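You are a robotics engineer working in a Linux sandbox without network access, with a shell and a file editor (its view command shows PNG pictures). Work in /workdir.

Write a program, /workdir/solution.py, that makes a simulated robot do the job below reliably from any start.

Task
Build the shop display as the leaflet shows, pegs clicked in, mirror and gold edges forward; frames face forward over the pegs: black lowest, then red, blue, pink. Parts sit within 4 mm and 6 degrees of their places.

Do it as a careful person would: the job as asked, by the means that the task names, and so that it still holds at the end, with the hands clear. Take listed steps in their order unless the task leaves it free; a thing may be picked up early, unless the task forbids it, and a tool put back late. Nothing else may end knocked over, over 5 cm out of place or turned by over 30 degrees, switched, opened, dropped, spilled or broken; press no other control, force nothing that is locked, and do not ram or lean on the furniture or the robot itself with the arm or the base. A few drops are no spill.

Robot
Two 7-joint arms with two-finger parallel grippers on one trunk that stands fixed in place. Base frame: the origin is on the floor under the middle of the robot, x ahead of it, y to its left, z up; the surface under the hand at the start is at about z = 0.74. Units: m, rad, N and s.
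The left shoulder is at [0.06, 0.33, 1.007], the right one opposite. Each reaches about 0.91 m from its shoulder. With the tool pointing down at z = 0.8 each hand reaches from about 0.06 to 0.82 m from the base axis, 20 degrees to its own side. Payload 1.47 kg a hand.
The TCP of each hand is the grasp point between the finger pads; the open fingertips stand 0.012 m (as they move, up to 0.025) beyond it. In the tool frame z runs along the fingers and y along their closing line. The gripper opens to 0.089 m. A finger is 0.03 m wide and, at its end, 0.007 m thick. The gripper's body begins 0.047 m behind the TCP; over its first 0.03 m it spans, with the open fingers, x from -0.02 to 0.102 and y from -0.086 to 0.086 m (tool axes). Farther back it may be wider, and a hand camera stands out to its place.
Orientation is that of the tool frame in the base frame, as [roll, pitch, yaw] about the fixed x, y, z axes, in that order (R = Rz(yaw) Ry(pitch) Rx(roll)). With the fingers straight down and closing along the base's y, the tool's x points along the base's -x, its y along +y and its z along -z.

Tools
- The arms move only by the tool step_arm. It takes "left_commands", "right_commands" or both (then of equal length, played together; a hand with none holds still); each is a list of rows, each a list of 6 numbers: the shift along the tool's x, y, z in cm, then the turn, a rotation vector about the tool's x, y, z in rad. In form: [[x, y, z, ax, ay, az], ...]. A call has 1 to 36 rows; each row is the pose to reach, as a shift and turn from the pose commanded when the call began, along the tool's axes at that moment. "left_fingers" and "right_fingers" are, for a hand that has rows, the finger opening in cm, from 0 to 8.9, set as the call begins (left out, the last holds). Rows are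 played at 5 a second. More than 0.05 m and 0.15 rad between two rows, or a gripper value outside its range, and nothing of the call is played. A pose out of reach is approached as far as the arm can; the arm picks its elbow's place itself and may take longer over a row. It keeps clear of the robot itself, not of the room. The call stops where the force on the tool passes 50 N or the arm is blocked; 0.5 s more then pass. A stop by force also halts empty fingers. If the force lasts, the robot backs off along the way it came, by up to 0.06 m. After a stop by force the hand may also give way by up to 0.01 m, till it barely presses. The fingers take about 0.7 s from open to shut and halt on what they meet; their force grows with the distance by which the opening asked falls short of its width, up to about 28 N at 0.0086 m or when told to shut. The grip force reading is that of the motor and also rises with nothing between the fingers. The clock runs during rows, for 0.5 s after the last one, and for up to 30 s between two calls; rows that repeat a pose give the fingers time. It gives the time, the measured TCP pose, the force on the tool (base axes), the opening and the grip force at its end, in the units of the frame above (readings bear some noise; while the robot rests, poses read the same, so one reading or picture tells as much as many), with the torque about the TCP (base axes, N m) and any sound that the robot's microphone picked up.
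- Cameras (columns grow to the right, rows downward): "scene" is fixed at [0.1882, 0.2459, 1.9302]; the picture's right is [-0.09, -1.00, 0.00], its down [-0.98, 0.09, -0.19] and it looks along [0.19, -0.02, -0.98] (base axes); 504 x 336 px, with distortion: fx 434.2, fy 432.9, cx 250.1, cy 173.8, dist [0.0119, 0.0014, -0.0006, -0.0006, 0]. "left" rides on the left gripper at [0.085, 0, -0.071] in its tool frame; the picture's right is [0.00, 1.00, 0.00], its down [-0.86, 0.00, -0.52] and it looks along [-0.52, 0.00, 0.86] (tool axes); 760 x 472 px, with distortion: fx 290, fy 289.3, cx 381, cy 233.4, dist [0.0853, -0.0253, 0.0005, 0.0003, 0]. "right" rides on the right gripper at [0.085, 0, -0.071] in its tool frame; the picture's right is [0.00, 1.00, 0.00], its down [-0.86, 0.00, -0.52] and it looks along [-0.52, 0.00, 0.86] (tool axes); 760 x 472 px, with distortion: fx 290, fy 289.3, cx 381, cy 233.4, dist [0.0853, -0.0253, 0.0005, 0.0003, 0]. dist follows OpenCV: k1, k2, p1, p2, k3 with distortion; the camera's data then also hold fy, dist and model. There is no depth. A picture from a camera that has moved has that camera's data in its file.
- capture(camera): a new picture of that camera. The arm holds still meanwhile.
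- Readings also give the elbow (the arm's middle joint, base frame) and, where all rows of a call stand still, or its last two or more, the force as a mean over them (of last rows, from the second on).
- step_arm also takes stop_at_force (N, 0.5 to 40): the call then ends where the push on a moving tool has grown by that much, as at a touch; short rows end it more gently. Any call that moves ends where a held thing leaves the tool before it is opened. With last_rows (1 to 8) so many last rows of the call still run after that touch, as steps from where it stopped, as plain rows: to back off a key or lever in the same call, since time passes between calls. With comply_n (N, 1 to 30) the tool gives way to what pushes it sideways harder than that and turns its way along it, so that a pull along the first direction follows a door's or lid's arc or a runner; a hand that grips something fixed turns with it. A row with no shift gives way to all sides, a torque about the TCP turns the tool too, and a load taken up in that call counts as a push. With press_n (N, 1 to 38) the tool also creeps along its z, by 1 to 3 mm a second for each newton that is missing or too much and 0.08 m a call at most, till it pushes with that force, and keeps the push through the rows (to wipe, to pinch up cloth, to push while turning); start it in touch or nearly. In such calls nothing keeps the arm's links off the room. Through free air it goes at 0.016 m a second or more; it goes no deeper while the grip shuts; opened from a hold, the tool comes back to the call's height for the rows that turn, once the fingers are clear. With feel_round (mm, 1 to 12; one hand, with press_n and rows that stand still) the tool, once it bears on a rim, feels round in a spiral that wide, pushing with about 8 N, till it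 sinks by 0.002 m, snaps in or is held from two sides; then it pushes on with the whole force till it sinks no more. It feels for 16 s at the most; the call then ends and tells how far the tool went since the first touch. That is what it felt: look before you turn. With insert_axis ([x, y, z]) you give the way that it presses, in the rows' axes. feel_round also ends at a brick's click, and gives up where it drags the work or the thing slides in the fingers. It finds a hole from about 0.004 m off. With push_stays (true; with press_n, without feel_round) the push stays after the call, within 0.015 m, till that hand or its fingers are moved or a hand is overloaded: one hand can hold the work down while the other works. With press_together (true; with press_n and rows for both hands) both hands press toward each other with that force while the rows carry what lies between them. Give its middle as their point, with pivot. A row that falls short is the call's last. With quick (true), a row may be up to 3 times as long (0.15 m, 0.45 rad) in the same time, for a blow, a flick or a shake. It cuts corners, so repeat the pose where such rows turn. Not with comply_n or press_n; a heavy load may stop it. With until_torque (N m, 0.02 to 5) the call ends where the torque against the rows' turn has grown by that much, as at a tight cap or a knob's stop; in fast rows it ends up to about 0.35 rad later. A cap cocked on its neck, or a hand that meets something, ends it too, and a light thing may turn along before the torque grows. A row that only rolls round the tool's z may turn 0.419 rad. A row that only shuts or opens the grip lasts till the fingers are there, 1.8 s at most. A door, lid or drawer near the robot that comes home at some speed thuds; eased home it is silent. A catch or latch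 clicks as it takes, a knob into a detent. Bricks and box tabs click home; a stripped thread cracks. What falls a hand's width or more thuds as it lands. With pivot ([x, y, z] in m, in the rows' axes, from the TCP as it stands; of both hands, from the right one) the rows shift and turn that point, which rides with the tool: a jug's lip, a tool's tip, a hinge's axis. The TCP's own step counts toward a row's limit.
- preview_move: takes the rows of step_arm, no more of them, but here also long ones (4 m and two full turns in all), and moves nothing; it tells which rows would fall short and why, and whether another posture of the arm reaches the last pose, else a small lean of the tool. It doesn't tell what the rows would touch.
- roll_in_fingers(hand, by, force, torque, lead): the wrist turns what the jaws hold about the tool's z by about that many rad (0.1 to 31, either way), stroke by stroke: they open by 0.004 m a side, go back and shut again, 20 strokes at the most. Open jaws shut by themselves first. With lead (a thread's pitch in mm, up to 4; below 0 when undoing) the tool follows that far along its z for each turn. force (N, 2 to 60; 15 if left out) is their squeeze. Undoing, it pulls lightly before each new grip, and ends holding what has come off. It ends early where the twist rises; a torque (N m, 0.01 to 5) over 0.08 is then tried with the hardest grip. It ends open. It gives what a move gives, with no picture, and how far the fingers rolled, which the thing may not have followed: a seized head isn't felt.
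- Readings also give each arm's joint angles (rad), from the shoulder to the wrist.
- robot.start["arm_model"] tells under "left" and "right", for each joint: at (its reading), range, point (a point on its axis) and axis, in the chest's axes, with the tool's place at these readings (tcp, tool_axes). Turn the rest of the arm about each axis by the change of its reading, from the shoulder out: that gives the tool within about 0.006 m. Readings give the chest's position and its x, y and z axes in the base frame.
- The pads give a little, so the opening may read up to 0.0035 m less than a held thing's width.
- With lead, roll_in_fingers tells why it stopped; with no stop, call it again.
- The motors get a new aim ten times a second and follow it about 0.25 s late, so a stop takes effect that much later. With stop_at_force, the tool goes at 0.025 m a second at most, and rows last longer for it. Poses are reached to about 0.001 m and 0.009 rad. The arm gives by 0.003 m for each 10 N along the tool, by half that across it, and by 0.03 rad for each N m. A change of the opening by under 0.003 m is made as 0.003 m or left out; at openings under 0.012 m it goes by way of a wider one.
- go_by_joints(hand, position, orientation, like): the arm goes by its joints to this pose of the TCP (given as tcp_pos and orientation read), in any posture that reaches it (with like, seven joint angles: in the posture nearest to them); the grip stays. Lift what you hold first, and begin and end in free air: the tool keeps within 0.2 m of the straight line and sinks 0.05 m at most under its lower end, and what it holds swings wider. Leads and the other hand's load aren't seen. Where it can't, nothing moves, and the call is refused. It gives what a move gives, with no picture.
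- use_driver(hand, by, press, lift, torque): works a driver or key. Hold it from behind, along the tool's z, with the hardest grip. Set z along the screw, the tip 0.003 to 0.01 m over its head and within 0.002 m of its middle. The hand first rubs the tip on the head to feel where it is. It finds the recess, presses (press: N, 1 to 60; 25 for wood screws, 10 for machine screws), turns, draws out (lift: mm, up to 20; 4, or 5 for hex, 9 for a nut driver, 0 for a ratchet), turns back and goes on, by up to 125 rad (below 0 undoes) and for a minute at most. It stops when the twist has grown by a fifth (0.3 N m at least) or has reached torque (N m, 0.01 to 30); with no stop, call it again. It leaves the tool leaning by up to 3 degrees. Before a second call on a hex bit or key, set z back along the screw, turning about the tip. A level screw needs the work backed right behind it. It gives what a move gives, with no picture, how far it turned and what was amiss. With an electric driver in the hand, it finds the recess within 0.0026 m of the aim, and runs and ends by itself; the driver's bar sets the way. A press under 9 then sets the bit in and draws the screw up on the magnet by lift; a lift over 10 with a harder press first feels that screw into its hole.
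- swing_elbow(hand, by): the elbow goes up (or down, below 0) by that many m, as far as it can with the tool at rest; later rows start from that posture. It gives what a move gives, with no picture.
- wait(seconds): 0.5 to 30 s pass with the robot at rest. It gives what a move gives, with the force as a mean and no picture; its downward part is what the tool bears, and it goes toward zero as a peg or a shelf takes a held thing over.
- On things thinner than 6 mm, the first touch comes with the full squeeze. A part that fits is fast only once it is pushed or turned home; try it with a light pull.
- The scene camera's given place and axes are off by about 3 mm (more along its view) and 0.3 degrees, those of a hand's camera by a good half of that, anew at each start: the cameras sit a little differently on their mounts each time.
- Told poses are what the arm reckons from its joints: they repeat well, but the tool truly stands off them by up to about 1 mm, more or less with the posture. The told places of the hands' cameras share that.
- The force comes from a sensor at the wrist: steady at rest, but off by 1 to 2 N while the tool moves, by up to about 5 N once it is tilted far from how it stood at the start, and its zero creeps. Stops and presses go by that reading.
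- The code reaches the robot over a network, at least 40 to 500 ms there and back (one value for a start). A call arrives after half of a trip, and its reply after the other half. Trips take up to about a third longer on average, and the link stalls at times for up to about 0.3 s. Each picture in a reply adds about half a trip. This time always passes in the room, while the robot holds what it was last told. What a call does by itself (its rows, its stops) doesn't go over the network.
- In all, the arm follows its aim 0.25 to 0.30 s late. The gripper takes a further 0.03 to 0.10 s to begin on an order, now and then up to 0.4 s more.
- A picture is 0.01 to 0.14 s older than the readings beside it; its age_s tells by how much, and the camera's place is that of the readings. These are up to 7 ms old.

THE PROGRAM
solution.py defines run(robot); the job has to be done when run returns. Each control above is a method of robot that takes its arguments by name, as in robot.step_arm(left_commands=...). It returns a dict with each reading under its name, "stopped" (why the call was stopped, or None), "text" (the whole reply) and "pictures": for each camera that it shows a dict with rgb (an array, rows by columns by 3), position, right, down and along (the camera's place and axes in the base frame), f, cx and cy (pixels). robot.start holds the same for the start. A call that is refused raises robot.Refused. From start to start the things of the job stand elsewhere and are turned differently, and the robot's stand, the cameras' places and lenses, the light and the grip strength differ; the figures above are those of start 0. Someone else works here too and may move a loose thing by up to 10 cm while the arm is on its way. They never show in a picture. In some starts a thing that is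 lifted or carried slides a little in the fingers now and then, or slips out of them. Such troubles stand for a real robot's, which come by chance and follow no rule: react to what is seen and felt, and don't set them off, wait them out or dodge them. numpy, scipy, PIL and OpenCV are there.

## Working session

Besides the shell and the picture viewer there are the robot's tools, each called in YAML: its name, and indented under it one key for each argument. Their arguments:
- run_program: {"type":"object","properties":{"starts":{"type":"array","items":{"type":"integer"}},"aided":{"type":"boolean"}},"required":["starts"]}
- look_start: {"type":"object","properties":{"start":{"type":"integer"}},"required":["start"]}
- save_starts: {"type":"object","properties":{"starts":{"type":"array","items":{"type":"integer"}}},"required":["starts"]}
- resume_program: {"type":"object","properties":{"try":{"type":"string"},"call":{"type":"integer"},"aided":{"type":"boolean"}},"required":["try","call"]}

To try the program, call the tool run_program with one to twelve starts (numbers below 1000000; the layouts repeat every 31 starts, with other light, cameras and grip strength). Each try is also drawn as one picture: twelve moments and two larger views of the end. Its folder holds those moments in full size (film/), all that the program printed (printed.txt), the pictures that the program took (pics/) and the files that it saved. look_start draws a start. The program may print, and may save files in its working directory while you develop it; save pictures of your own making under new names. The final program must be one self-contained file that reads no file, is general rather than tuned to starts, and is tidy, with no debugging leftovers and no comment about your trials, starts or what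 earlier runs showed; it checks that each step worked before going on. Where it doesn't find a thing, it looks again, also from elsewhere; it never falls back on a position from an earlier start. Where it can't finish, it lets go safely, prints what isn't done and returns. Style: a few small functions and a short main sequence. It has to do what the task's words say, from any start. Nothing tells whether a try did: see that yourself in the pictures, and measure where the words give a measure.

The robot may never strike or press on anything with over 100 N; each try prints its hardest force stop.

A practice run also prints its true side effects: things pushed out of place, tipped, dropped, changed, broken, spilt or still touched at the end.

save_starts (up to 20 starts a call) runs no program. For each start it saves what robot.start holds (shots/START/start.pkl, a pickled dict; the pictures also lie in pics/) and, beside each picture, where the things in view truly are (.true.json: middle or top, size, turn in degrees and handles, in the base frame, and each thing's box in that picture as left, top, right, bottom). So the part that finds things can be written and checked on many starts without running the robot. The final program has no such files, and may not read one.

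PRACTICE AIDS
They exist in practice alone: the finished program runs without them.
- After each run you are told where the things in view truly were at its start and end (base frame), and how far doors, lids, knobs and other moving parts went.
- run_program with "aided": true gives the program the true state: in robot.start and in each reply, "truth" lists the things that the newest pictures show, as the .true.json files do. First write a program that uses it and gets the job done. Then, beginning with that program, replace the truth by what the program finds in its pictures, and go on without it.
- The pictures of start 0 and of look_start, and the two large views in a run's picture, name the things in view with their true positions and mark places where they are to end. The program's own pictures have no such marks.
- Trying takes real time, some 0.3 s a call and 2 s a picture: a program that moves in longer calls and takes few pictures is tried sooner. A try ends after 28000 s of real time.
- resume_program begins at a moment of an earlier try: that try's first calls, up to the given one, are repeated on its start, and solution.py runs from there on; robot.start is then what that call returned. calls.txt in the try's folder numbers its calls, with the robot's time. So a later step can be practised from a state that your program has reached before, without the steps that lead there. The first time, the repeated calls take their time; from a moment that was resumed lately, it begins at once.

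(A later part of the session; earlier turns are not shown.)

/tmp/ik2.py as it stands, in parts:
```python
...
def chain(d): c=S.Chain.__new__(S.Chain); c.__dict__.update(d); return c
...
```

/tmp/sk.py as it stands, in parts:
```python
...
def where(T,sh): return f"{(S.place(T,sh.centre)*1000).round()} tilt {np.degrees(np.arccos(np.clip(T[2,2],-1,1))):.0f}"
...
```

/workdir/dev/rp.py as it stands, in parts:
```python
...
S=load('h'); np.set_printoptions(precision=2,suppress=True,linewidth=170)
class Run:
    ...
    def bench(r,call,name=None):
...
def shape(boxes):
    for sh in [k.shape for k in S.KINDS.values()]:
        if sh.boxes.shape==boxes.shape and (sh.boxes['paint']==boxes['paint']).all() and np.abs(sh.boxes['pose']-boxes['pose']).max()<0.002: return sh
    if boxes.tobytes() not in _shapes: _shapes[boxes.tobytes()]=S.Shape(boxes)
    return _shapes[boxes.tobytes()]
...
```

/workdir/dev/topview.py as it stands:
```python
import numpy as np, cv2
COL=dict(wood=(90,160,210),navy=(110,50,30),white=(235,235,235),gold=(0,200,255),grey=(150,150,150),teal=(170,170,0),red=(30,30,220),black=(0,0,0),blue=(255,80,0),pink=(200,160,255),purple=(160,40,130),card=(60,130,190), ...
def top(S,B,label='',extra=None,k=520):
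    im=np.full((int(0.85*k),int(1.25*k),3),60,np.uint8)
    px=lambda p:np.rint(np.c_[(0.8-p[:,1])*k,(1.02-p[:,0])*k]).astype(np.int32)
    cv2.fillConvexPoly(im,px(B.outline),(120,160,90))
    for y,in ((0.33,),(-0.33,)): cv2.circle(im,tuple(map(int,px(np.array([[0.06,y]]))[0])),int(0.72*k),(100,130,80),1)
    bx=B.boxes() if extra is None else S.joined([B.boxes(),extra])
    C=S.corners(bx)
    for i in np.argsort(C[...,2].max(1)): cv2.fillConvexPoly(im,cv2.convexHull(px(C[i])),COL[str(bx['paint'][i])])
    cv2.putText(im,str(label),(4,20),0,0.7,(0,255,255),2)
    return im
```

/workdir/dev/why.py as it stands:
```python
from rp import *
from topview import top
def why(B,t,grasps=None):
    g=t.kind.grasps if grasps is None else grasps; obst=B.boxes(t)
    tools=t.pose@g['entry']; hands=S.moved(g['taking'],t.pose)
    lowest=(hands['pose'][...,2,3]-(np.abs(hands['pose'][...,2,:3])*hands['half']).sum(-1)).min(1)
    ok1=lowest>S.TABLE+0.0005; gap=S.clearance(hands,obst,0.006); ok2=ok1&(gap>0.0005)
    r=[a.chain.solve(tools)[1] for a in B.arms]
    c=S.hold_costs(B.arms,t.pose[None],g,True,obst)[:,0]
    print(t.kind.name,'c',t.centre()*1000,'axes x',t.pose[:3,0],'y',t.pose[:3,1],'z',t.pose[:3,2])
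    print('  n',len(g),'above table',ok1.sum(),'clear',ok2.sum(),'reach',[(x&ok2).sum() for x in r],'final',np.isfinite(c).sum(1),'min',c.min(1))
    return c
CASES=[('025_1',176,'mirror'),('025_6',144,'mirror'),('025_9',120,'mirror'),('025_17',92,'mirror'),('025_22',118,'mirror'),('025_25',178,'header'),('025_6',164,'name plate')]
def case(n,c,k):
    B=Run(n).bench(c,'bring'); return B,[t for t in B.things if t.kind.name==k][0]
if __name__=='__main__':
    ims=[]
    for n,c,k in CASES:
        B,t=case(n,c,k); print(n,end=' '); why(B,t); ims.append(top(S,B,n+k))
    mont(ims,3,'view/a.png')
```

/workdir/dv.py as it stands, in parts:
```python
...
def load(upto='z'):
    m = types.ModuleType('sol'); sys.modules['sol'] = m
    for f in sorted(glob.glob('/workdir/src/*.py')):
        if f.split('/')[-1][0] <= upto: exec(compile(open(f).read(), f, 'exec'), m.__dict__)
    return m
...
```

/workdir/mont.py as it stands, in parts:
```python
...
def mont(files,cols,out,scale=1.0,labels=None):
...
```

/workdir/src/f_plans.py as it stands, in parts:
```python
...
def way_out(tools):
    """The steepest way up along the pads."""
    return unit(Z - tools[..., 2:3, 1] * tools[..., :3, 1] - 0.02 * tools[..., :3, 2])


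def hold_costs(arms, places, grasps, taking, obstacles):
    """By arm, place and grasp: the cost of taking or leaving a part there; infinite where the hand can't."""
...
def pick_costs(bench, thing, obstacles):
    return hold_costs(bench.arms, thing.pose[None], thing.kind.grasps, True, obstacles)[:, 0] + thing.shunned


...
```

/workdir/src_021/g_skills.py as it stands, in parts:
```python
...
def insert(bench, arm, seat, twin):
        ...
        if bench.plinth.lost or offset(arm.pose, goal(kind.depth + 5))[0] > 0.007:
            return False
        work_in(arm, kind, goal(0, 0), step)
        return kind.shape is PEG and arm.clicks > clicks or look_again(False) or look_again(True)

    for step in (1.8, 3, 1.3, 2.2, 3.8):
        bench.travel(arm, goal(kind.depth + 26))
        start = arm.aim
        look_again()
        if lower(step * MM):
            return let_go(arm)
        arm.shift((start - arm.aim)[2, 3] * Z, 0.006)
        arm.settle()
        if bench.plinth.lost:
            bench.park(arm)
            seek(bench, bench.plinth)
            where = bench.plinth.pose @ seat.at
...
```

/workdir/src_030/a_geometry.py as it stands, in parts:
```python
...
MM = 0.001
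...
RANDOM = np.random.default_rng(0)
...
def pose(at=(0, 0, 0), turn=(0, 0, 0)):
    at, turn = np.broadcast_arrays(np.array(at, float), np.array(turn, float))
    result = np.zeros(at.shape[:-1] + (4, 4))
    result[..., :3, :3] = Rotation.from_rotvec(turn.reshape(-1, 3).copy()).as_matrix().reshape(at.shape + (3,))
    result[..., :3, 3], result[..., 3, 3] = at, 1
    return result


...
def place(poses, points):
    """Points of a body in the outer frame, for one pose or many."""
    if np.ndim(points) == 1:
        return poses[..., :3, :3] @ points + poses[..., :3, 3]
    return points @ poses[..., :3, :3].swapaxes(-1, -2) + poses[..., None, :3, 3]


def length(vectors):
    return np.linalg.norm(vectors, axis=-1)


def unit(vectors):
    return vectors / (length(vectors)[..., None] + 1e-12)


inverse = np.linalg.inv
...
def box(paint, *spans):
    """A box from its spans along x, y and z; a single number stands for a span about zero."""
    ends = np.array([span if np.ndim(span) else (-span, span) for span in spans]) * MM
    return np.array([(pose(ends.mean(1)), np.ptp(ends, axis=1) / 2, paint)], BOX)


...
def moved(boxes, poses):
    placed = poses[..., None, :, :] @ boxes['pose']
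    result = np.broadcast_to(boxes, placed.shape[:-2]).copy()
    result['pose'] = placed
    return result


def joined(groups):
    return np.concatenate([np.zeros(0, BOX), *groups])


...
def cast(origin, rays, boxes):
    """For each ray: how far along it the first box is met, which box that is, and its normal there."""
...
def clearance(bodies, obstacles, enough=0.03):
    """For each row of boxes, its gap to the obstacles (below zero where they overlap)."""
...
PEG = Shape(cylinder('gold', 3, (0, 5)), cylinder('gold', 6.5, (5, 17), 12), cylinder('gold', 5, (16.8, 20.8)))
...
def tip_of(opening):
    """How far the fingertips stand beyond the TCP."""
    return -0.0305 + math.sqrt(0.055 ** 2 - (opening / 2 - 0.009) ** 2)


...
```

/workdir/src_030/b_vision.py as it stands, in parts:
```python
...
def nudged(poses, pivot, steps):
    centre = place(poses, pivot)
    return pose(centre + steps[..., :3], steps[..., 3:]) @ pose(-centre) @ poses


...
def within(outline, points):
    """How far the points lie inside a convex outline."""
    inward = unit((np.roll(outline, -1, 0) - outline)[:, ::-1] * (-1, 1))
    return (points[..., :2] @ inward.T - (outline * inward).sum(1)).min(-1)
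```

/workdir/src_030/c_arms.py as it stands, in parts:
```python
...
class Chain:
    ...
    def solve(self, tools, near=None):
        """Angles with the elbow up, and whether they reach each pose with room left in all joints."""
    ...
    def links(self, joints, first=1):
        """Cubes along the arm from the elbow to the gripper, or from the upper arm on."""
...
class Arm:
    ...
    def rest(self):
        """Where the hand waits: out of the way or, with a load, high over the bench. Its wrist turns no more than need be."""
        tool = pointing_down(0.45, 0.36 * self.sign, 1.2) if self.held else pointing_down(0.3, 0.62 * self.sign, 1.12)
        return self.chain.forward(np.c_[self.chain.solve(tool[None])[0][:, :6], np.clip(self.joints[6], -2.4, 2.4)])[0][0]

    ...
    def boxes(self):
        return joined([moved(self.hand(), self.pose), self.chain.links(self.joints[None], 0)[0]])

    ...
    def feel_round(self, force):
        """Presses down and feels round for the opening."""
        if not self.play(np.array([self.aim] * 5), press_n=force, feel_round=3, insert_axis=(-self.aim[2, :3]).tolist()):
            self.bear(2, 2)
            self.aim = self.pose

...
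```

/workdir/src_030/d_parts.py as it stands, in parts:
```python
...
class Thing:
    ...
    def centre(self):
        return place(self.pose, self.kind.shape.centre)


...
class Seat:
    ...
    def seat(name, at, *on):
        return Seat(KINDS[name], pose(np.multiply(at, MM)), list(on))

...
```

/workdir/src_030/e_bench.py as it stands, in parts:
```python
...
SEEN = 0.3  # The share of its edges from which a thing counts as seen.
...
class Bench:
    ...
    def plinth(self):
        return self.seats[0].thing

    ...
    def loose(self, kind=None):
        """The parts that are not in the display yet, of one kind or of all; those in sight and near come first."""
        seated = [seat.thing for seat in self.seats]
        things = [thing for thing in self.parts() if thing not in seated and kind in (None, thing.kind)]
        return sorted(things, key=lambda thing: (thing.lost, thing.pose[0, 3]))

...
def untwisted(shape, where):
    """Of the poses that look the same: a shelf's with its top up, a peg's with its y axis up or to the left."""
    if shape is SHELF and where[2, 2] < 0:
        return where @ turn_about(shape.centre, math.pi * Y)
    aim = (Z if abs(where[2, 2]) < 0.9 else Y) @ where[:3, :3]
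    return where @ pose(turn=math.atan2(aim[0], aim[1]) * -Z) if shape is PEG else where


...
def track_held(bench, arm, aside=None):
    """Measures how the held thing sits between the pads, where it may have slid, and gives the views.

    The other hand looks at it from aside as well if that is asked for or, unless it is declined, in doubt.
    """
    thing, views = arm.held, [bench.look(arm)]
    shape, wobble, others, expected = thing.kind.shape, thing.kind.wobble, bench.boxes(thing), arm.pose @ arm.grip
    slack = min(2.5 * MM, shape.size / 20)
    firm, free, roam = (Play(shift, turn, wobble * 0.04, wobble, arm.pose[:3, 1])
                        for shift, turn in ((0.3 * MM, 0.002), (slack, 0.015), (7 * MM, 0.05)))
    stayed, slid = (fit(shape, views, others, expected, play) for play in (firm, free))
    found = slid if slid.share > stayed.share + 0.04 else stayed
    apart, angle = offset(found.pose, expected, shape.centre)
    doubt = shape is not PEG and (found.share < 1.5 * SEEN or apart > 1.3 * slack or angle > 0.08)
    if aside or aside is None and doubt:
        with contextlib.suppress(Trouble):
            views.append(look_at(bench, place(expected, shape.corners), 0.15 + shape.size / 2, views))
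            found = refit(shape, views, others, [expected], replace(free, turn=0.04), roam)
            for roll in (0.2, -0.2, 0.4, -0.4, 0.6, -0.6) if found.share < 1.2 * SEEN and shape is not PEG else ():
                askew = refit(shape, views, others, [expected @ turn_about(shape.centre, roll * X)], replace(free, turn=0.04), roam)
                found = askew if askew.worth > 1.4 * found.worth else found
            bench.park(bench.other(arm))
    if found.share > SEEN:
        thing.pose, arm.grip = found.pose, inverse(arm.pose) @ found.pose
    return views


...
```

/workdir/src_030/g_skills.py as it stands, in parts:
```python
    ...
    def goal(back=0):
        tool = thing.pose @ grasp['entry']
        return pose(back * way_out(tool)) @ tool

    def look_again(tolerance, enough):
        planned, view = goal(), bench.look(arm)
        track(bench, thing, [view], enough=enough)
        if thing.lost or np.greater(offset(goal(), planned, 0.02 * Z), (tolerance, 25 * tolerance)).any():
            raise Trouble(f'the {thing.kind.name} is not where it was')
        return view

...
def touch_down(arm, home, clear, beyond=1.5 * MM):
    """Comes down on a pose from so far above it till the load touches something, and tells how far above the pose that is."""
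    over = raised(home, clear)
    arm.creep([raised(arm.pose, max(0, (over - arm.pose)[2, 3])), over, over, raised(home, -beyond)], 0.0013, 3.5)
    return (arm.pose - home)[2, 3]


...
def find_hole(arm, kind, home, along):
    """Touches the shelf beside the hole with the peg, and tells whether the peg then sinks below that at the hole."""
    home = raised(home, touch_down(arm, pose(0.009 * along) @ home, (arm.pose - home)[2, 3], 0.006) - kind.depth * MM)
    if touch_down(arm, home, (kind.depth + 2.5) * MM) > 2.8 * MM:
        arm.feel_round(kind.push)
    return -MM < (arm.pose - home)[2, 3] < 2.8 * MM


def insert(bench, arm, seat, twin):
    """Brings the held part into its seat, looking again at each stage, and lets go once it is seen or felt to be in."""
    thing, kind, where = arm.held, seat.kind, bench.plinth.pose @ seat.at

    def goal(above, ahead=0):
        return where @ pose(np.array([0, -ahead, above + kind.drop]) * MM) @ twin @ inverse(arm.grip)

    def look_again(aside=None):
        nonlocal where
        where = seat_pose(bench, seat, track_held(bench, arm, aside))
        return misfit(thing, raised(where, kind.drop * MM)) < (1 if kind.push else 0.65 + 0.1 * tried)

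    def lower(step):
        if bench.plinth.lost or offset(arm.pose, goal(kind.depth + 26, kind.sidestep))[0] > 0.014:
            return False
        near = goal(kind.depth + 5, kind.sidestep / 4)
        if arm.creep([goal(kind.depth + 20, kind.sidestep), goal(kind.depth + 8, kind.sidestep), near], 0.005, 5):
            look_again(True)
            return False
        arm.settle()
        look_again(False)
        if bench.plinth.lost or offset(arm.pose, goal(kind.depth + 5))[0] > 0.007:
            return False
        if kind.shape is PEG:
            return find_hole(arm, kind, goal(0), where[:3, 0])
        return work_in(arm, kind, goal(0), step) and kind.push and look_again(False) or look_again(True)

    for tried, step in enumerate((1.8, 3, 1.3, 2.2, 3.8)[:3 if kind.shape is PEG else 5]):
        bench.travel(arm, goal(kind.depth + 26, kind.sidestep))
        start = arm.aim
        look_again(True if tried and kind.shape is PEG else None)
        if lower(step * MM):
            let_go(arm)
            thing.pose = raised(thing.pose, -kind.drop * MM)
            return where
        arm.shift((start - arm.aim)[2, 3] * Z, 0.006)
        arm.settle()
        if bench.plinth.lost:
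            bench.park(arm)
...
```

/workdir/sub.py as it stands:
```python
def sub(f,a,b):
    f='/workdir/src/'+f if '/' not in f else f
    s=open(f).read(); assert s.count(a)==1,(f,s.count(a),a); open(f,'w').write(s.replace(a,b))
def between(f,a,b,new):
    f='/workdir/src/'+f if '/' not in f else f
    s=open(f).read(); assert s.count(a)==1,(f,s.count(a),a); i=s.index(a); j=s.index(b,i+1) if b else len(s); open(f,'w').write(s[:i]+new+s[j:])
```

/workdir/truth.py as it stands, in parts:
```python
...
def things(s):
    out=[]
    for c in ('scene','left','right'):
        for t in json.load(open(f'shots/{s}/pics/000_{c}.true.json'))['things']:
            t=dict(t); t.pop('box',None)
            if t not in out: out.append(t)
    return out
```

```bash
cd /workdir && cat > dev/t64.py <<'E'
from rp import *
from why import why
r=Run('030_64'); B=r.bench(426,'bring'); t=[t for t in B.things if t.kind.name=='name plate'][0]
g=t.kind.grasps
c=why(B,t)
for k in (124,125,128,129,122):
    tool=t.pose@g['entry'][k]; way=S.way_out(tool); print(k,way)
    for rise in (0,0.008,0.018,0.032,0.05):
        h=S.moved(g['taking'][k],S.pose(rise*way)@t.pose)[None]
        cs={o.kind.name:round(S.clearance(h,o.boxes())[0]*1000,1) for o in B.things if o is not t}
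        print('  ',rise,{a:float(b) for a,b in cs.items() if b<4})
    for a in B.arms:
        j,ok=a.chain.solve(tool[None]); j2,ok2=a.chain.solve((S.pose(0.05*way)@tool)[None]); print('   ',a.side,ok,ok2,j,j2,S.clearance(a.chain.links(j),S.joined([S.TOP,S.BASES,B.boxes(t)])))
E
OMP_NUM_THREADS=1 python dev/t64.py
```

```text
name plate c [455.24 114.96 756.35] axes x [ 0.9   0.41 -0.17] y [-0.   -0.39 -0.92] z [-0.44  0.83 -0.35]
  n 154 above table 25 clear 0 reach [np.int64(0), np.int64(0)] final [0 0] min [inf inf]
124 [-0.17  0.3   0.94]
   0 {}
   0.008 {}
   0.018 {}
   0.032 {}
   0.05 {}
    left [ True] [ True] [[ 0.96  0.16 -0.46  2.73 -0.25 -0.16 -1.84]] [[ 0.92 -0.09 -0.53  2.76 -0.61  0.04 -1.62]] [-0.01]
    right [ True] [ True] [[ 1.38  0.63 -0.44  1.85 -0.28  0.69 -2.43]] [[ 1.41  0.56 -0.44  1.79 -0.28  0.81 -2.45]] [0.03]
125 [-0.17  0.3   0.94]
   0 {}
   0.008 {}
   0.018 {}
   0.032 {}
   0.05 {}
    left [ True] [ True] [[ 0.96  0.16 -0.46  2.73 -0.25 -0.16  1.3 ]] [[ 0.92 -0.09 -0.53  2.76 -0.61  0.04  1.52]] [-0.01]
    right [ True] [ True] [[ 1.38  0.63 -0.44  1.85 -0.28  0.69  0.71]] [[ 1.41  0.56 -0.44  1.79 -0.28  0.81  0.69]] [0.03]
128 [-0.17  0.3   0.94]
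   0 {}
   0.008 {}
   0.018 {}
   0.032 {}
   0.05 {}
    left [ True] [ True] [[ 0.93  0.13 -0.33  2.57 -1.91  0.37 -0.09]] [[ 0.85 -0.09 -0.29  2.68 -1.7   0.39 -0.39]] [0.01]
    right [ True] [ True] [[ 1.5   0.55 -0.56  2.09 -0.99  0.36 -1.77]] [[ 1.48  0.44 -0.48  2.07 -0.92  0.49 -1.88]] [0.03]
129 [-0.17  0.3   0.94]
   0 {}
   0.008 {}
   0.018 {}
   0.032 {}
   0.05 {}
    left [False] [ True] [[ 0.93  0.13 -0.33  2.57 -1.91  0.37  3.05]] [[ 0.85 -0.09 -0.29  2.68 -1.7   0.39  2.75]] [0.01]
    right [ True] [ True] [[ 1.5   0.55 -0.56  2.09 -0.99  0.36  1.38]] [[ 1.48  0.44 -0.48  2.07 -0.92  0.49  1.27]] [0.03]
122 [-0.16  0.31  0.94]
   0 {'mirror rack': 0.9}
   0.008 {}
   0.018 {}
   0.032 {}
   0.05 {}
    left [False] [False] [[ 1.07  0.22 -0.62  2.46  1.04  0.56 -3.12]] [[ 1.25 -0.   -0.85  2.53  0.72  0.57 -2.88]] [0.03]
    right [ True] [ True] [[ 1.2   0.87 -0.35  1.33  0.03  1.3  -2.69]] [[ 1.22  0.84 -0.36  1.24  0.03  1.42 -2.68]] [0.03]
```

```bash
cd /workdir && cat > dev/t64.py <<'E'
from rp import *
from why import why
from topview import top
r=Run('030_64'); B=r.bench(426,'bring'); t=[t for t in B.things if t.kind.name=='name plate'][0]
g=t.kind.grasps
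for k in (124,125,128,129,122):
    tool=t.pose@g['entry'][k]; way=S.way_out(tool); print(k,way)
    for rise in (0,):
        h=S.moved(g['taking'][k],S.pose(rise*way)@t.pose)
        for o in B.things:
            if o is not t:
                c=S.clearance(h[:,None],o.boxes())
                if c.min()<0.004: print('   ',o.kind.name,c.argmin(),round(c.min()*1000,1))
mont([top(S,B,'64')],1,'view/a.png')
E
OMP_NUM_THREADS=1 python dev/t64.py
```

```text
124 [-0.17  0.3   0.94]
    side panel 7 -0.8
    shelf 5 0.9
    shelf 7 -2.5
125 [-0.17  0.3   0.94]
    side panel 6 -0.8
    shelf 4 0.9
    shelf 6 -2.5
128 [-0.17  0.3   0.94]
    shelf 9 -0.0
129 [-0.17  0.3   0.94]
    shelf 8 -0.0
122 [-0.16  0.31  0.94]
    mirror rack 14 0.9
    side panel 7 -13.7
    shelf 5 0.9
    shelf 10 -13.3
    shelf 11 -5.7
```

View /workdir/view/a.png

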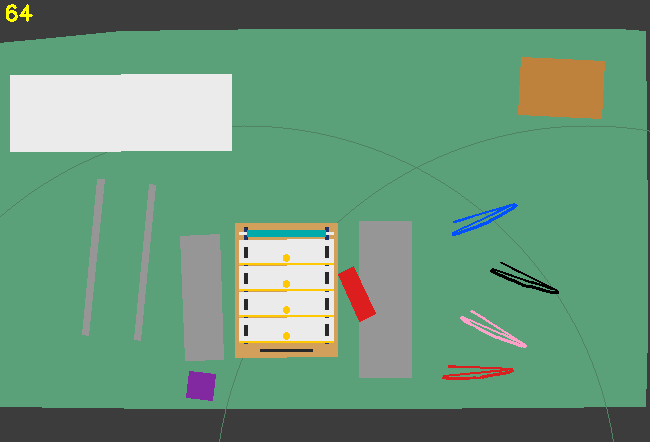

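```bash
cd /workdir && cat dev/pegs2.py; OMP_NUM_THREADS=1 python dev/pegs2.py 2>&1 | tail -30; cat sub.py; cat dev/wrap.txt; cat dev/dry.py; python -c "import mujoco" 2>&1 | tail -1
```

```text
import re,glob,sys,numpy as np
np.set_printoptions(precision=2,suppress=True,linewidth=150); A=[];D=[]
for f in sorted(glob.glob('runs/02[6-9]_start*/log.txt')+glob.glob('runs/030_start*/log.txt')):
    L=open(f).read().split('\n')
    for i,l in enumerate(L):
        m=re.search(r'find_hole (\w+) peg \((.*?)\) yaw (\S+)',l)
        if not m: continue
        yaw=np.radians(float(m[3])); R=np.array([[np.cos(yaw),np.sin(yaw),0],[np.sin(yaw),-np.cos(yaw),0],[0,0,1]])
        P=lambda s:np.array(re.search(r'-> \((.*?)\)',s)[1].split(),float)
        try: side,at=P(L[i+1]),P(L[i+2])
        except Exception: continue
        home=np.array(m[2].split(),float); dz=side[2]-home[2]-5
        D.append((dz,'feel_round' not in L[i+3],*(R@(at-home))[:2]))
        es=[np.array(re.search(r'est-true \((.*?)\)',x)[1].split(),float) for x in L[i-14:i] if 'est-true' in x]
        if len(es)<2: continue
        peg,pl=es[-2],es[-1]
        if np.abs(peg).max()<8: A.append([dz,*(R@(peg-pl)),'feel_round' not in L[i+3]])
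A=np.array(A); D=np.array(D); k=np.abs(A[:,0])<5
b,a=np.polyfit(A[k,0],A[k,1],1); print(a,b,(A[k,1]-a-b*A[k,0]).std(),A[k,1].std())
print(A[np.argsort(A[:,0])][[*range(6),*range(-8,0)]])
for lo,hi in ((-9,-1.5),(-1.5,-.8),(-.8,-.3),(-.3,.2),(.2,.7),(.7,9)):
    k=(D[:,0]>lo)&(D[:,0]<=hi); print(lo,hi,k.sum(),D[k,1].mean())
for lo,hi in ((-9,0),(0,.7),(.7,1.4),(1.4,2),(2,9)):
    k=(A[:,1]>lo)&(A[:,1]<=hi); print('x',lo,hi,k.sum(),A[k,4].mean())
print(D[:,2:].mean(0),D[:,2:].std(0))
1.362226973473687 0.6024582391031589 0.6890244206928406 0.8041802288173345
[[-1.4   1.34 -0.37 -1.3   0.  ]
 [-1.1   0.75  0.41 -1.1   1.  ]
 [-1.    1.2  -0.2  -1.4   0.  ]
 [-1.    0.91  0.45 -1.    1.  ]
 [-0.8   1.38 -0.47 -1.    1.  ]
 [-0.8   0.2   0.46 -1.1   1.  ]
 [ 0.7   2.65 -0.95  0.3   0.  ]
 [ 0.7   1.   -0.2   0.2   0.  ]
 [ 0.9   2.88 -0.46  0.5   0.  ]
 [ 1.1   0.6  -0.41  0.7   0.  ]
 [ 1.2   0.84 -0.14  0.4   0.  ]
 [ 1.3   1.88  0.83  0.6   0.  ]
 [ 1.3   1.88 -0.58  0.8   0.  ]
 [ 3.7   4.18  0.    3.4   0.  ]]
-9 -1.5 3 0.6666666666666666
-1.5 -0.8 11 0.7272727272727273
-0.8 -0.3 31 0.5806451612903226
-0.3 0.2 50 0.42
0.2 0.7 36 0.19444444444444445
0.7 9 17 0.11764705882352941
x -9 0 2 1.0
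x 0 0.7 13 0.7692307692307693
x 0.7 1.4 34 0.4411764705882353
x 1.4 2 19 0.2631578947368421
x 2 9 17 0.058823529411764705
[-0.02 -0.02] [0.48 0.42]
def sub(f,a,b):
    f='/workdir/src/'+f if '/' not in f else f
    s=open(f).read(); assert s.count(a)==1,(f,s.count(a),a); open(f,'w').write(s.replace(a,b))
def between(f,a,b,new):
    f='/workdir/src/'+f if '/' not in f else f
    s=open(f).read(); assert s.count(a)==1,(f,s.count(a),a); i=s.index(a); j=s.index(b,i+1) if b else len(s); open(f,'w').write(s[:i]+new+s[j:])
overview survey track track_held seek look_at best_plan choose_site close_on let_go take_hold take_over reach_in hand_over put_down seat_pose insert work_in find_hole search_round measure click_in sits_right confirm draw_display draw empty_hands set_aside unblock make_room prepare bring inspect draw_shelf# dry run: exact kinematics, perception that confirms what is believed
import sys; sys.path.insert(0,'/workdir'); sys.path.insert(0,'/workdir/dev')
L=list(map(int,sys.argv[1:])); sys.argv=['x']; from off import *; import traceback,re
from scipy.spatial.transform import Rotation
class Mock:
    Refused=KeyError
    def __init__(m,B): m.B=B; m.t=0; m.pics=0; m.next_width=None; m.state={a.side:[a.aim.copy(),a.joints.copy(),0.089] for a in B.arms}; m.bear=False
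    def reply(m,text=''):
        r=dict(stopped=None,text=text)
        for s,(T,q,w) in m.state.items(): r.update({s+'_tcp_pos':T[:3,3],s+'_orientation':Rotation.from_matrix(T[:3,:3]).as_euler('xyz'),s+'_joint angles':q,s+'_gripper_width':w,s+'_force':np.zeros(3),s+'_moment':np.zeros(3)})
        return r
    def go_by_joints(m,hand,position,orientation,like): m.state[hand][1]=np.array(like); m.t+=3; LOG.append('go'); return m.reply()
    def step_arm(m,**k):
        text=''
        for a in m.B.arms:
            rows=k.get(a.side+'_commands')
            if rows is None: continue
            st=m.state[a.side]; rows=np.array(rows); P=st[0]@S.pose(rows[:,:3]/100,rows[:,3:]); assert len(rows)<=36
            d,an=S.offset(np.r_[st[0][None],P[:-1]],P); assert d.max()<0.0501 and an.max()<0.1501,(d.max(),an.max())
            Q=a.chain.track(st[1],P); bad=((Q<a.chain.low-0.15-[0,0,0,.4,0,0,.07])|(Q>a.chain.high+0.15+np.eye(7)[6]*.07)).any(1)|(S.offset(a.chain.forward(Q)[0],P)[0]>0.003)
            n=bad.argmax() if bad.any() else len(P)
            if bad.any(): text='out of reach'; LOG.append('REACH'+str(Q[n].round(2))+f'{n}/{len(P)} {S.offset(a.chain.forward(Q)[0],P)[0][n]*1000:.0f}mm '+'>'.join(f.name for f in traceback.extract_stack()[-7:-2]))
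            if n: st[0],st[1]=P[n-1],Q[n-1]
            m.t+=n*0.2+0.8
            f=k.get(a.side+'_fingers')
            if f is not None: st[2]=f/100 if f>0 else m.next_width if m.next_width else st[2] if a.held else 0
        return m.reply(text)
def bear(arm,force,rounds): arm.robot.t+=1.6; arm.clicks+=force>15
S.Arm.bear=bear
LOG=[]
fh=S.find_hole
def find_hole(arm,kind,home,along): S.touch_down(arm,home,0.0075); arm.robot.t+=4; return True
S.find_hole=find_hole
ci=S.click_in
def click_in(arm,top): ci(arm,top); return True
S.click_in=click_in
import warnings; warnings.simplefilter('ignore')
S.glass_side=lambda where,views,others:where
S.measure=lambda bench,thing,guess,views:S.Fit(guess,90,100)
rt=S.Arm.route
def route(arm,goal,obs):
    r=rt(arm,goal,obs)
    if r is None: LOG.append('noroute')
    return r
S.Arm.route=route
def note(name):
    f=getattr(S,name)
    def g(*a):
        t=[x for x in a if isinstance(x,(S.Thing,S.Seat))]; LOG.append(dict(set_aside='ASIDE:',unblock='UNBLOCK:',draw_display='DRAW',put_down='put',hand_over='H',insert='',seek='SEEK:',draw_shelf='DRAG:')[name]+(t[0].kind.name[:3] if t else ''))
        if name=='draw_display': B=a[0]; LOG[-1]+=str(((B.site-B.plinth.pose)[:2,3]*1000).round())+f'{np.degrees(S.turn_of(B.site@S.inverse(B.plinth.pose))[2]):.0f}'
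        return f(*a)
    setattr(S,name,g)
for n in 'set_aside unblock draw_display put_down hand_over insert draw_shelf'.split(): note(n)
co=S.close_on
def close_on(arm,thing,grasp):
    arm.robot.next_width=grasp['width']
    try: co(arm,thing,grasp)
    finally: arm.robot.next_width=None
S.close_on=close_on
def look(B,arm): arm.robot.pics+=1; return types.SimpleNamespace(camera=arm.pose@arm.mount)
S.Bench.look=look; S.overview=lambda B:[]; S.survey=lambda B,v:None
S.refit=lambda shape,views,others,starts,play,roam:S.Fit(starts[0],90,100); S.fit=lambda shape,views,others,start,play,**k:S.Fit(start,90,100)
def seek(B,t):
    sp=S.free_spots(B,t,t.kind.resting[0],B.boxes(t),50); t.pose=sp[np.argmin(sp[:,0,3]+abs(sp[:,1,3]))]; t.lost=False; LOG.append('SEEK:'+t.kind.name[:3])
S.seek=seek; S.print=lambda *a:LOG.append('['+' '.join(map(str,a))+']')
Bench=S.Bench
for s in L:
    S.Bench=Bench; B=scene(s); m=Mock(B); LOG.clear(); t0=time.time()
    for a in B.arms: a.robot=m
    class F:
        park=Bench.park
        def __new__(c,r): return B
    S.Bench=F
    try: S.run(m)
    except Exception: traceback.print_exc()
    line=' '.join(LOG).replace('the hands can not get at the','noget').replace('there is no way to put the','noput')
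    for _ in range(3): line=re.sub(r'((?:\S+ ){1,12}?)\1+',lambda m:m[1]+'*'+str(len(m[0])//len(m[1]))+' ',line)
    print(f'{s:2d}',line.replace('[the display is built]','OK')[:600],f'robot {m.t:.0f}s pics {m.pics} cpu {time.time()-t0:.0f}s',flush=True)
```

```bash
cd /workdir && cat > /tmp/e.py <<'E'
from sub import *
between('g_skills.py','def find_hole(','def insert(','''def find_hole(arm, kind, home, along, step):
    """Touches the shelf beside the hole with the peg, and tells whether the peg then sinks below that at the hole.

    The peg is tried a step to the camera's side. If it touches early, it hangs farther down the line of sight, and the step is longer.
    """
    early = touch_down(arm, pose(0.009 * along) @ home, (arm.pose - home)[2, 3], 0.006) - kind.depth * MM
    home = pose(early * Z + (step + 0.65 * early) * unit(arm.pose[:3, 0] * (1, 1, 0))) @ home
    if touch_down(arm, home, (kind.depth + 2.5) * MM) > 2.8 * MM:
        arm.feel_round(kind.push)
    return -MM < (arm.pose - home)[2, 3] < 2.8 * MM


''')
sub('g_skills.py','goal(0), where[:3, 0])','goal(0), where[:3, 0], step)')
sub('g_skills.py','enumerate((1.8, 3, 1.3, 2.2, 3.8)[:3 if kind.shape is PEG else 5])','enumerate((1.2, 3.6, -1.2, 2) if kind.shape is PEG else (1.8, 3, 1.3, 2.2, 3.8))')
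sub('g_skills.py','look_again(True if tried and kind.shape is PEG else None)','look_again()')
sub('e_bench.py','''    doubt = shape is not PEG and (found.share < 1.5 * SEEN or apart > 1.3 * slack or angle > 0.08)
    if aside or aside is None and doubt:''','''    doubt = found.share < 1.5 * SEEN or apart > 1.3 * slack or angle > 0.08
    if shape is not PEG and (aside or aside is None and doubt):''')
sub('e_bench.py','if found.share < 1.2 * SEEN and shape is not PEG else ()','if found.share < 1.2 * SEEN else ()')
sub('e_bench.py','''    The other hand looks at it from aside as well if that is asked for or, unless it is declined, in doubt.
''','''    The other hand looks at it from aside as well if that is asked for or, unless it is declined, in doubt.
    It doesn't for a peg, which the fingers hide.
''')
sub('/workdir/dev/dry.py','def find_hole(arm,kind,home,along)','def find_hole(arm,kind,home,along,step)')
E
python /tmp/e.py
for b in 026 027 028 029 030; do echo -n "$b: "; cat runs/${b}_start*/log.txt | grep -E "TROUBLE the .* slipped" | sed -E 's/.*TROUBLE the (.*) slipped.*/\1/' | sort | uniq -c | tr '\n' ' '; echo; ls -d runs/${b}_start* | wc -l; done; grep -c "can not get at" runs/02[6-9]*/log.txt runs/030*/log.txt | grep -v ":0"
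```

```text
026:       6 black frame       8 mirror       8 peg      10 shelf 
8
027: 
2
028:       1 blue frame       1 peg       2 shelf 
12
029:       1 black frame       1 peg       1 pink frame       1 shelf 
12
030:       1 header       2 name plate       1 pink frame       1 red frame       2 shelf 
12
runs/026_start21/log.txt:3
runs/026_start24/log.txt:3
runs/026_start26/log.txt:3
runs/028_start47/log.txt:6
runs/029_start47/log.txt:6
runs/030_start64/log.txt:3
runs/030_start77/log.txt:5
runs/030_start78/log.txt:4
```

```bash
cd /workdir && cat > dev/falls.py <<'E'
# plausible fallen poses by quasi-static descent; saved for planning tests
from rp import *
R=np.random.default_rng(int(sys.argv[1]))
def body(kind):
    b=kind.shape.boxes; return b[b['half'].min(1)>0.0002] if kind.shape is not S.SHELF else kind.hull
def settle(kind,P,obs,its=130):
    b=body(kind); c=kind.shape.centre if kind.shape is not S.PEG else np.array([0,0,0.0115]); size=kind.shape.size
    def gap(P): return S.clearance(S.moved(b,P),obs,0.004 if small else 0.03)
    small=False
    for _ in range(25): P=S.pose(-np.outer(np.maximum(gap(P),0),S.Z))@P
    small=True
    for it in range(its):
        sc=R.choice([0.3,0.12,0.04],len(P))[:,None]*(1-0.7*it/its)
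        st=R.normal(size=(len(P),6))*sc*np.r_[[size*0.12]*2,0,1,1,0.3]
        Q=S.nudged(P,c,st); need=0.22*S.length(st[:,:2])+0.02*size*np.abs(st[:,5])+2e-5
        Q=S.pose(-np.outer(need,S.Z))@Q; g=gap(Q); ok=g>0
        if ok.any():
            W=Q[ok]; g=g[ok]
            for _ in range(2): W=S.pose(-np.outer(np.maximum(g-1e-5,0),S.Z))@W; g=gap(W)
            P[ok]=W
    return P
out=[]
runs=[d.split('/')[-1] for d in glob.glob('/workdir/runs/030_start*')+glob.glob('/workdir/runs/029_start*')]
t0=time.time()
while time.time()-t0<float(sys.argv[2]):
    name=R.choice(runs); r=Run(name); evs=[e for e in r.ev if e['kind']=='state' and e['name']=='bring']; e=evs[R.integers(len(evs))]
    B=r.bench(e['call'],'bring'); seat=next((s for s in B.seats if not s.thing),None)
    if seat is None or not B.loose(seat.kind): continue
    t=B.loose(seat.kind)[0]; n=6; k=t.kind
    a,b=t.centre(),S.place(B.plinth.pose@seat.at,k.shape.centre)
    at=a+(b-a)*R.uniform(0.1,1,(n,1))+R.normal(size=(n,3))*0.03; at[:,2]=1.2
    P=S.pose(at,R.normal(size=(n,3))*0.7)@S.pose(turn=np.outer(R.uniform(0,6.3,n),S.Z))@S.pose(-k.shape.centre)
    obs=S.joined([S.TOP,B.boxes(t)]); obs=obs[obs['half'].min(1)>0.0002]
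    P=settle(k,P,obs,400)
    out+=[(name,e['call'],B.things.index(t),p) for p in P if S.within(B.outline,S.place(p,k.shape.centre))>0.01]
pickle.dump(out,open(f'/workdir/dev/falls{sys.argv[1]}.pkl','wb')); print(len(out))
E
cat > dev/fe.py <<'E'
from rp import *
import collections
F=sum((pickle.load(open(f,'rb')) for f in sorted(glob.glob('/workdir/dev/falls*.pkl'))),[]); runs={}
def case(i):
    name,call,k,p=F[i]; r=runs.setdefault(name,None) or runs.__setitem__(name,Run(name)) or runs[name]
    B=r.bench(call,'bring'); t=B.things[k]; t.pose=S.untwisted(t.kind.shape,p); t.fallen=True; return B,t
if __name__=='__main__':
    st=collections.defaultdict(lambda:np.zeros(4,int)); bad=[]
    for i in range(len(F)):
        B,t=case(i); seat=next(s for s in B.seats if not s.thing)
        picks=S.pick_costs(B,t,B.boxes(t)); ok=np.isfinite(picks).any()
        tilt=np.degrees(np.arccos(min(1,(t.kind.resting[:,2,:3]@t.pose[2,:3]).max())))
        st[t.kind.name.split()[-1]]+=[1,ok,tilt<5,t.centre()[2]>0.79]
        if not ok: bad.append(i)
    for k,v in st.items(): print(k,'n, pickable, flat, high',v)
    pickle.dump(bad,open('/workdir/dev/bad.pk','wb'))
E
export OMP_NUM_THREADS=1; time python dev/falls.py 1 240; time python dev/fe.py
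```

```text
867
peg n, pickable, flat, high [311 228 301 107]
frame n, pickable, flat, high [198 161  55  49]
shelf n, pickable, flat, high [192 151  98  34]
panel n, pickable, flat, high [42 41 37  3]
header n, pickable, flat, high [47 35 24 12]
plate n, pickable, flat, high [59 38 21 11]
mirror n, pickable, flat, high [18 18  0 15]
real	4m6.684s
user	4m5.240s
sys	0m0.960s

real	1m39.337s
user	1m37.439s
sys	0m1.787s
```

```bash
cd /workdir && cat > dev/fb.py <<'E'
from fe import *
def render(B,t,eye,W=300,H=220,f=420):
    c=t.centre(); z=S.unit(c-eye); x=S.unit(np.cross(z,S.Z)); y=np.cross(z,x)
    u,v=np.meshgrid(np.arange(W)-W/2,np.arange(H)-H/2); rays=(u.ravel()[:,None]*x+v.ravel()[:,None]*y)/f+z
    others=B.boxes(t); others=others[S.length(others['pose'][:,:3,3]-c)-S.length(others['half'])<0.2]
    boxes=S.joined([S.TOP,others,t.boxes()]); col=dict(table=(90,160,120),wood=(200,150,90),shade=(30,30,30),navy=(60,60,120),white=(235,235,235),gold=(230,190,30),grey=(150,150,150),glass=(90,110,120),teal=(0,160,160),red=(220,30,30),black=(20,20,20),blue=(30,70,240),pink=(250,160,190),purple=(130,40,160),card=(190,130,60))
    C=np.array([col[p] for p in boxes['paint']],float); C[-len(t.boxes()):]=(255,0,255)
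    im=[]
    for part in np.array_split(rays,12):
        far,k,n=S.cast(eye,part,boxes); im.append(C[k]*(0.65+0.35*(n@S.unit(np.array([-.4,.3,.9]))))[:,None])
    return np.concatenate(im).reshape(H,W,3).astype(np.uint8)
def sheet(ids,out='view/a.png',cols=6):
    ims,labels=[],[]
    for i in ids:
        B,t=case(i); c=t.centre(); side=np.sign((c-B.plinth.pose[:3,3])[1])
        ims.append(render(B,t,c+(-0.16,0.05*side,0.33),250,190,380)); labels.append(f'{i}')
    mont(ims,cols,out,labels=labels)
if __name__=='__main__':
    bad=pickle.load(open('/workdir/dev/bad.pk','rb'))
    ids=[i for i in bad if any(w in case(i)[1].kind.name for w in sys.argv[1].split(','))]
    sheet(ids[::max(1,len(ids)//30)][:30])
E
export OMP_NUM_THREADS=1; time python dev/fb.py peg
```

```text
real	0m14.043s
user	0m12.336s
sys	0m1.537s
```

View /workdir/view/a.png

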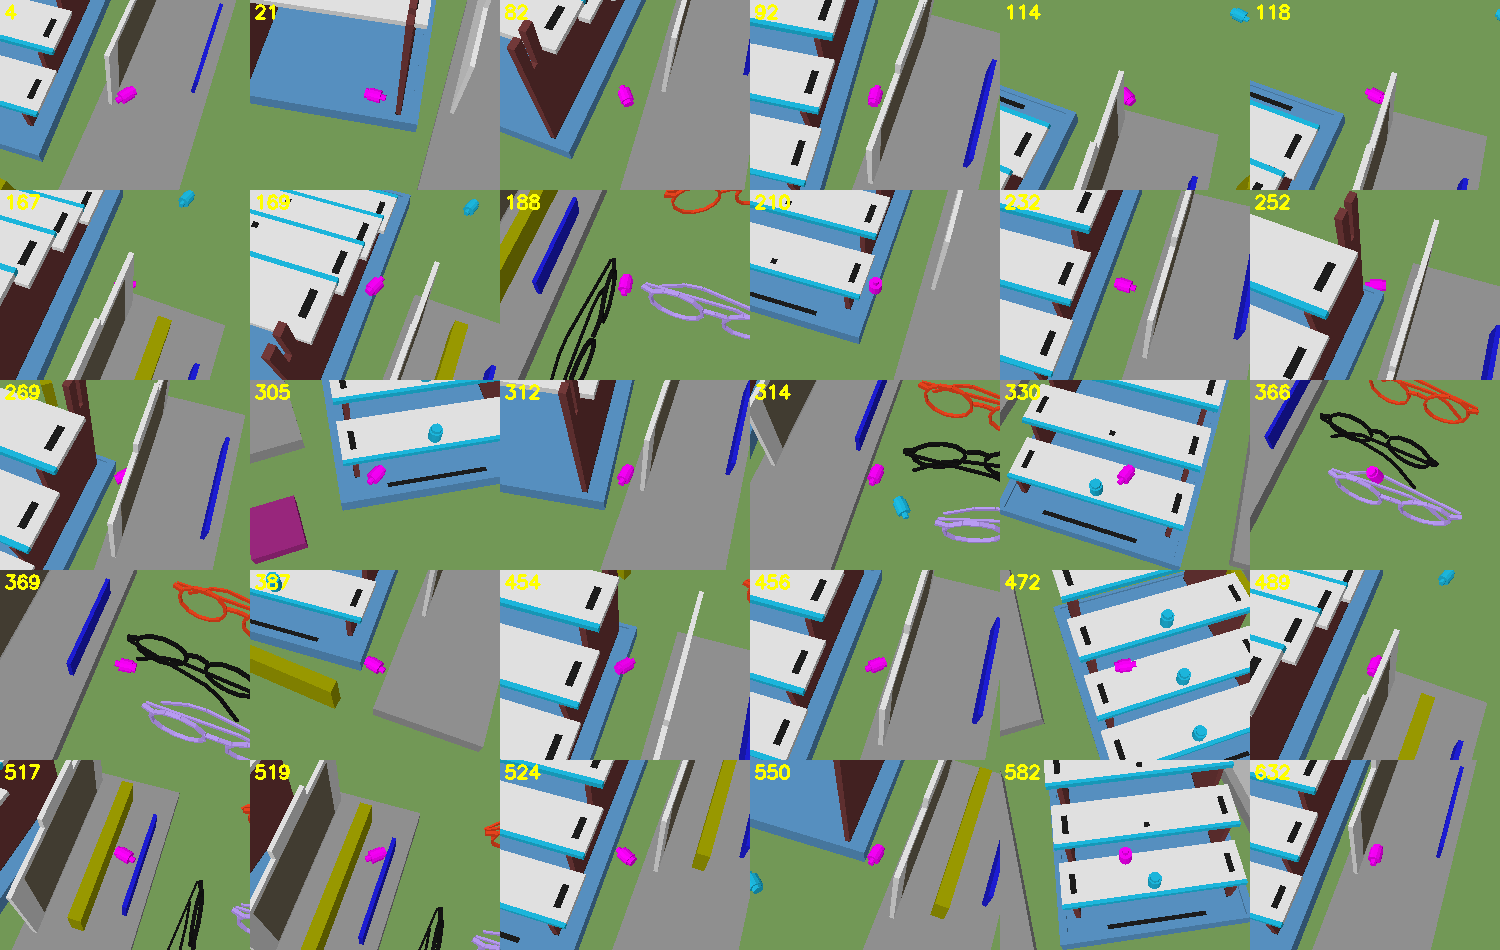

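```bash
cd /workdir && cat > dev/fv.py <<'E'
from fe import *
from hp import *
bad=pickle.load(open('/workdir/dev/bad.pk','rb'))
st=collections.defaultdict(lambda:np.zeros(4,int)); rest=[]
for i in bad:
    B,t=case(i); t0=time.time()
    near=sorted(B.loose(),key=lambda o:S.length(o.centre()-t.centre()))[1:5]
    un=next((o.kind.name for o in near if np.isfinite(S.pick_costs(B,t,B.boxes(t,o))).any()),None)
    g=any(np.isfinite(S.hold_costs(B.arms,t.pose[None],improvised(t),True,B.boxes(t))).any() for _ in range(3))
    st[t.kind.name.split()[-1]]+=[1,un is not None,g,un is not None or g]
    if un is None and not g: rest.append(i)
    if un=='mirror' and not g: st['by mirror'][0]+=1
for k,v in st.items(): print(k,'n, unblock, varied, either',v)
pickle.dump(rest,open('/workdir/dev/rest.pk','wb'))
E
cat > dev/hp.py <<'E'
from rp import *
globals().update({k:v for k,v in vars(S).items() if not k.startswith('__') and k not in ('shape','show')})
def improvised(thing, count=4000):
    """Grasps made up at random from above: the pads reach a little past some edge, and close on two near-parallel faces."""
    kind=thing.kind
    grasps=RANDOM.choice(kind.grasps[(thing.pose @ kind.grasps['entry'])[:,2,2]<0.1],count)
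    steps=RANDOM.normal(size=(count,6))*(0.1*kind.shape.size,0,0.001,0.15,0.3,0.15)*RANDOM.random((count,1))
    tip=pose(0.018*Z)
    motion=grasps['entry']@tip@pose(steps[:,:3],steps[:,3:])@inverse(grasps['entry']@tip)
    grasps['entry']=grasps['tool']=motion@grasps['entry']
    grasps['taking']['pose']=motion[:,None]@grasps['taking']['pose']
    grasps['leaving']=grasps['taking']
    grasps['cost']+=10*length(steps[:,3:])
    pads=np.array([box('black',11,w/2/MM,(tip_of(w)/MM-15,tip_of(w)/MM-2.5)) for w in grasps['width']])
    pads['pose']=grasps['entry'][:,None]@pads['pose']
    ok=clearance(pads,kind.shape.boxes)<0
    ok&=clearance(grasps['taking'],kind.shape.boxes)>1.5*MM
    return grasps[ok]
E
export OMP_NUM_THREADS=1; time python dev/fv.py
```

```text
Traceback (most recent call last):
  File "/workdir/dev/fv.py", line 9, in <module>
    g=any(np.isfinite(S.hold_costs(B.arms,t.pose[None],improvised(t),True,B.boxes(t))).any() for _ in range(3))
  File "/workdir/dev/fv.py", line 9, in <genexpr>
    g=any(np.isfinite(S.hold_costs(B.arms,t.pose[None],improvised(t),True,B.boxes(t))).any() for _ in range(3))
                      ~~~~~~~~~~~~^^^^^^^^^^^^^^^^^^^^^^^^^^^^^^^^^^^^^^^^^^^^^^^^^^^
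  File "/workdir/src/f_plans.py", line 34, in hold_costs
    hands = moved(grasps['taking' if taking else 'leaving'], places[:, None]).reshape(len(tools), -1)
ValueError: cannot reshape array of size 0 into shape (0,newaxis)

real	0m7.216s
user	0m7.027s
sys	0m0.188s
```

```bash
cd /workdir && sed -i "s/clearance(grasps\['taking'\],kind.shape.boxes)>1.5\*MM/clearance(grasps['taking'][:,:-2],kind.shape.boxes)>1.5*MM/" dev/hp.py; export OMP_NUM_THREADS=1; time python dev/fv.py
```

```text
peg n, unblock, varied, either [83 40 19 51]
frame n, unblock, varied, either [37  3 31 31]
shelf n, unblock, varied, either [41  1 22 22]
header n, unblock, varied, either [12  0  5  5]
plate n, unblock, varied, either [21  1  4  4]
by mirror n, unblock, varied, either [16  0  0  0]
panel n, unblock, varied, either [1 0 1 1]
real	4m35.256s
user	4m31.097s
sys	0m3.866s
```

```bash
cd /workdir && cat > dev/fr.py <<'E'
from fb import *
rest=pickle.load(open('/workdir/dev/rest.pk','rb'))
ids=[i for i in rest if any(w in case(i)[1].kind.name for w in sys.argv[1].split(','))]
sheet(ids[:36])
E
sed -i 's/return np.concatenate(im).reshape(H,W,3).astype(np.uint8)/return np.concatenate(im).reshape(H,W,3).astype(np.uint8)[...,::-1].copy()/' dev/fb.py; export OMP_NUM_THREADS=1; python dev/fr.py plate,shelf
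```

```text
(no output)
```

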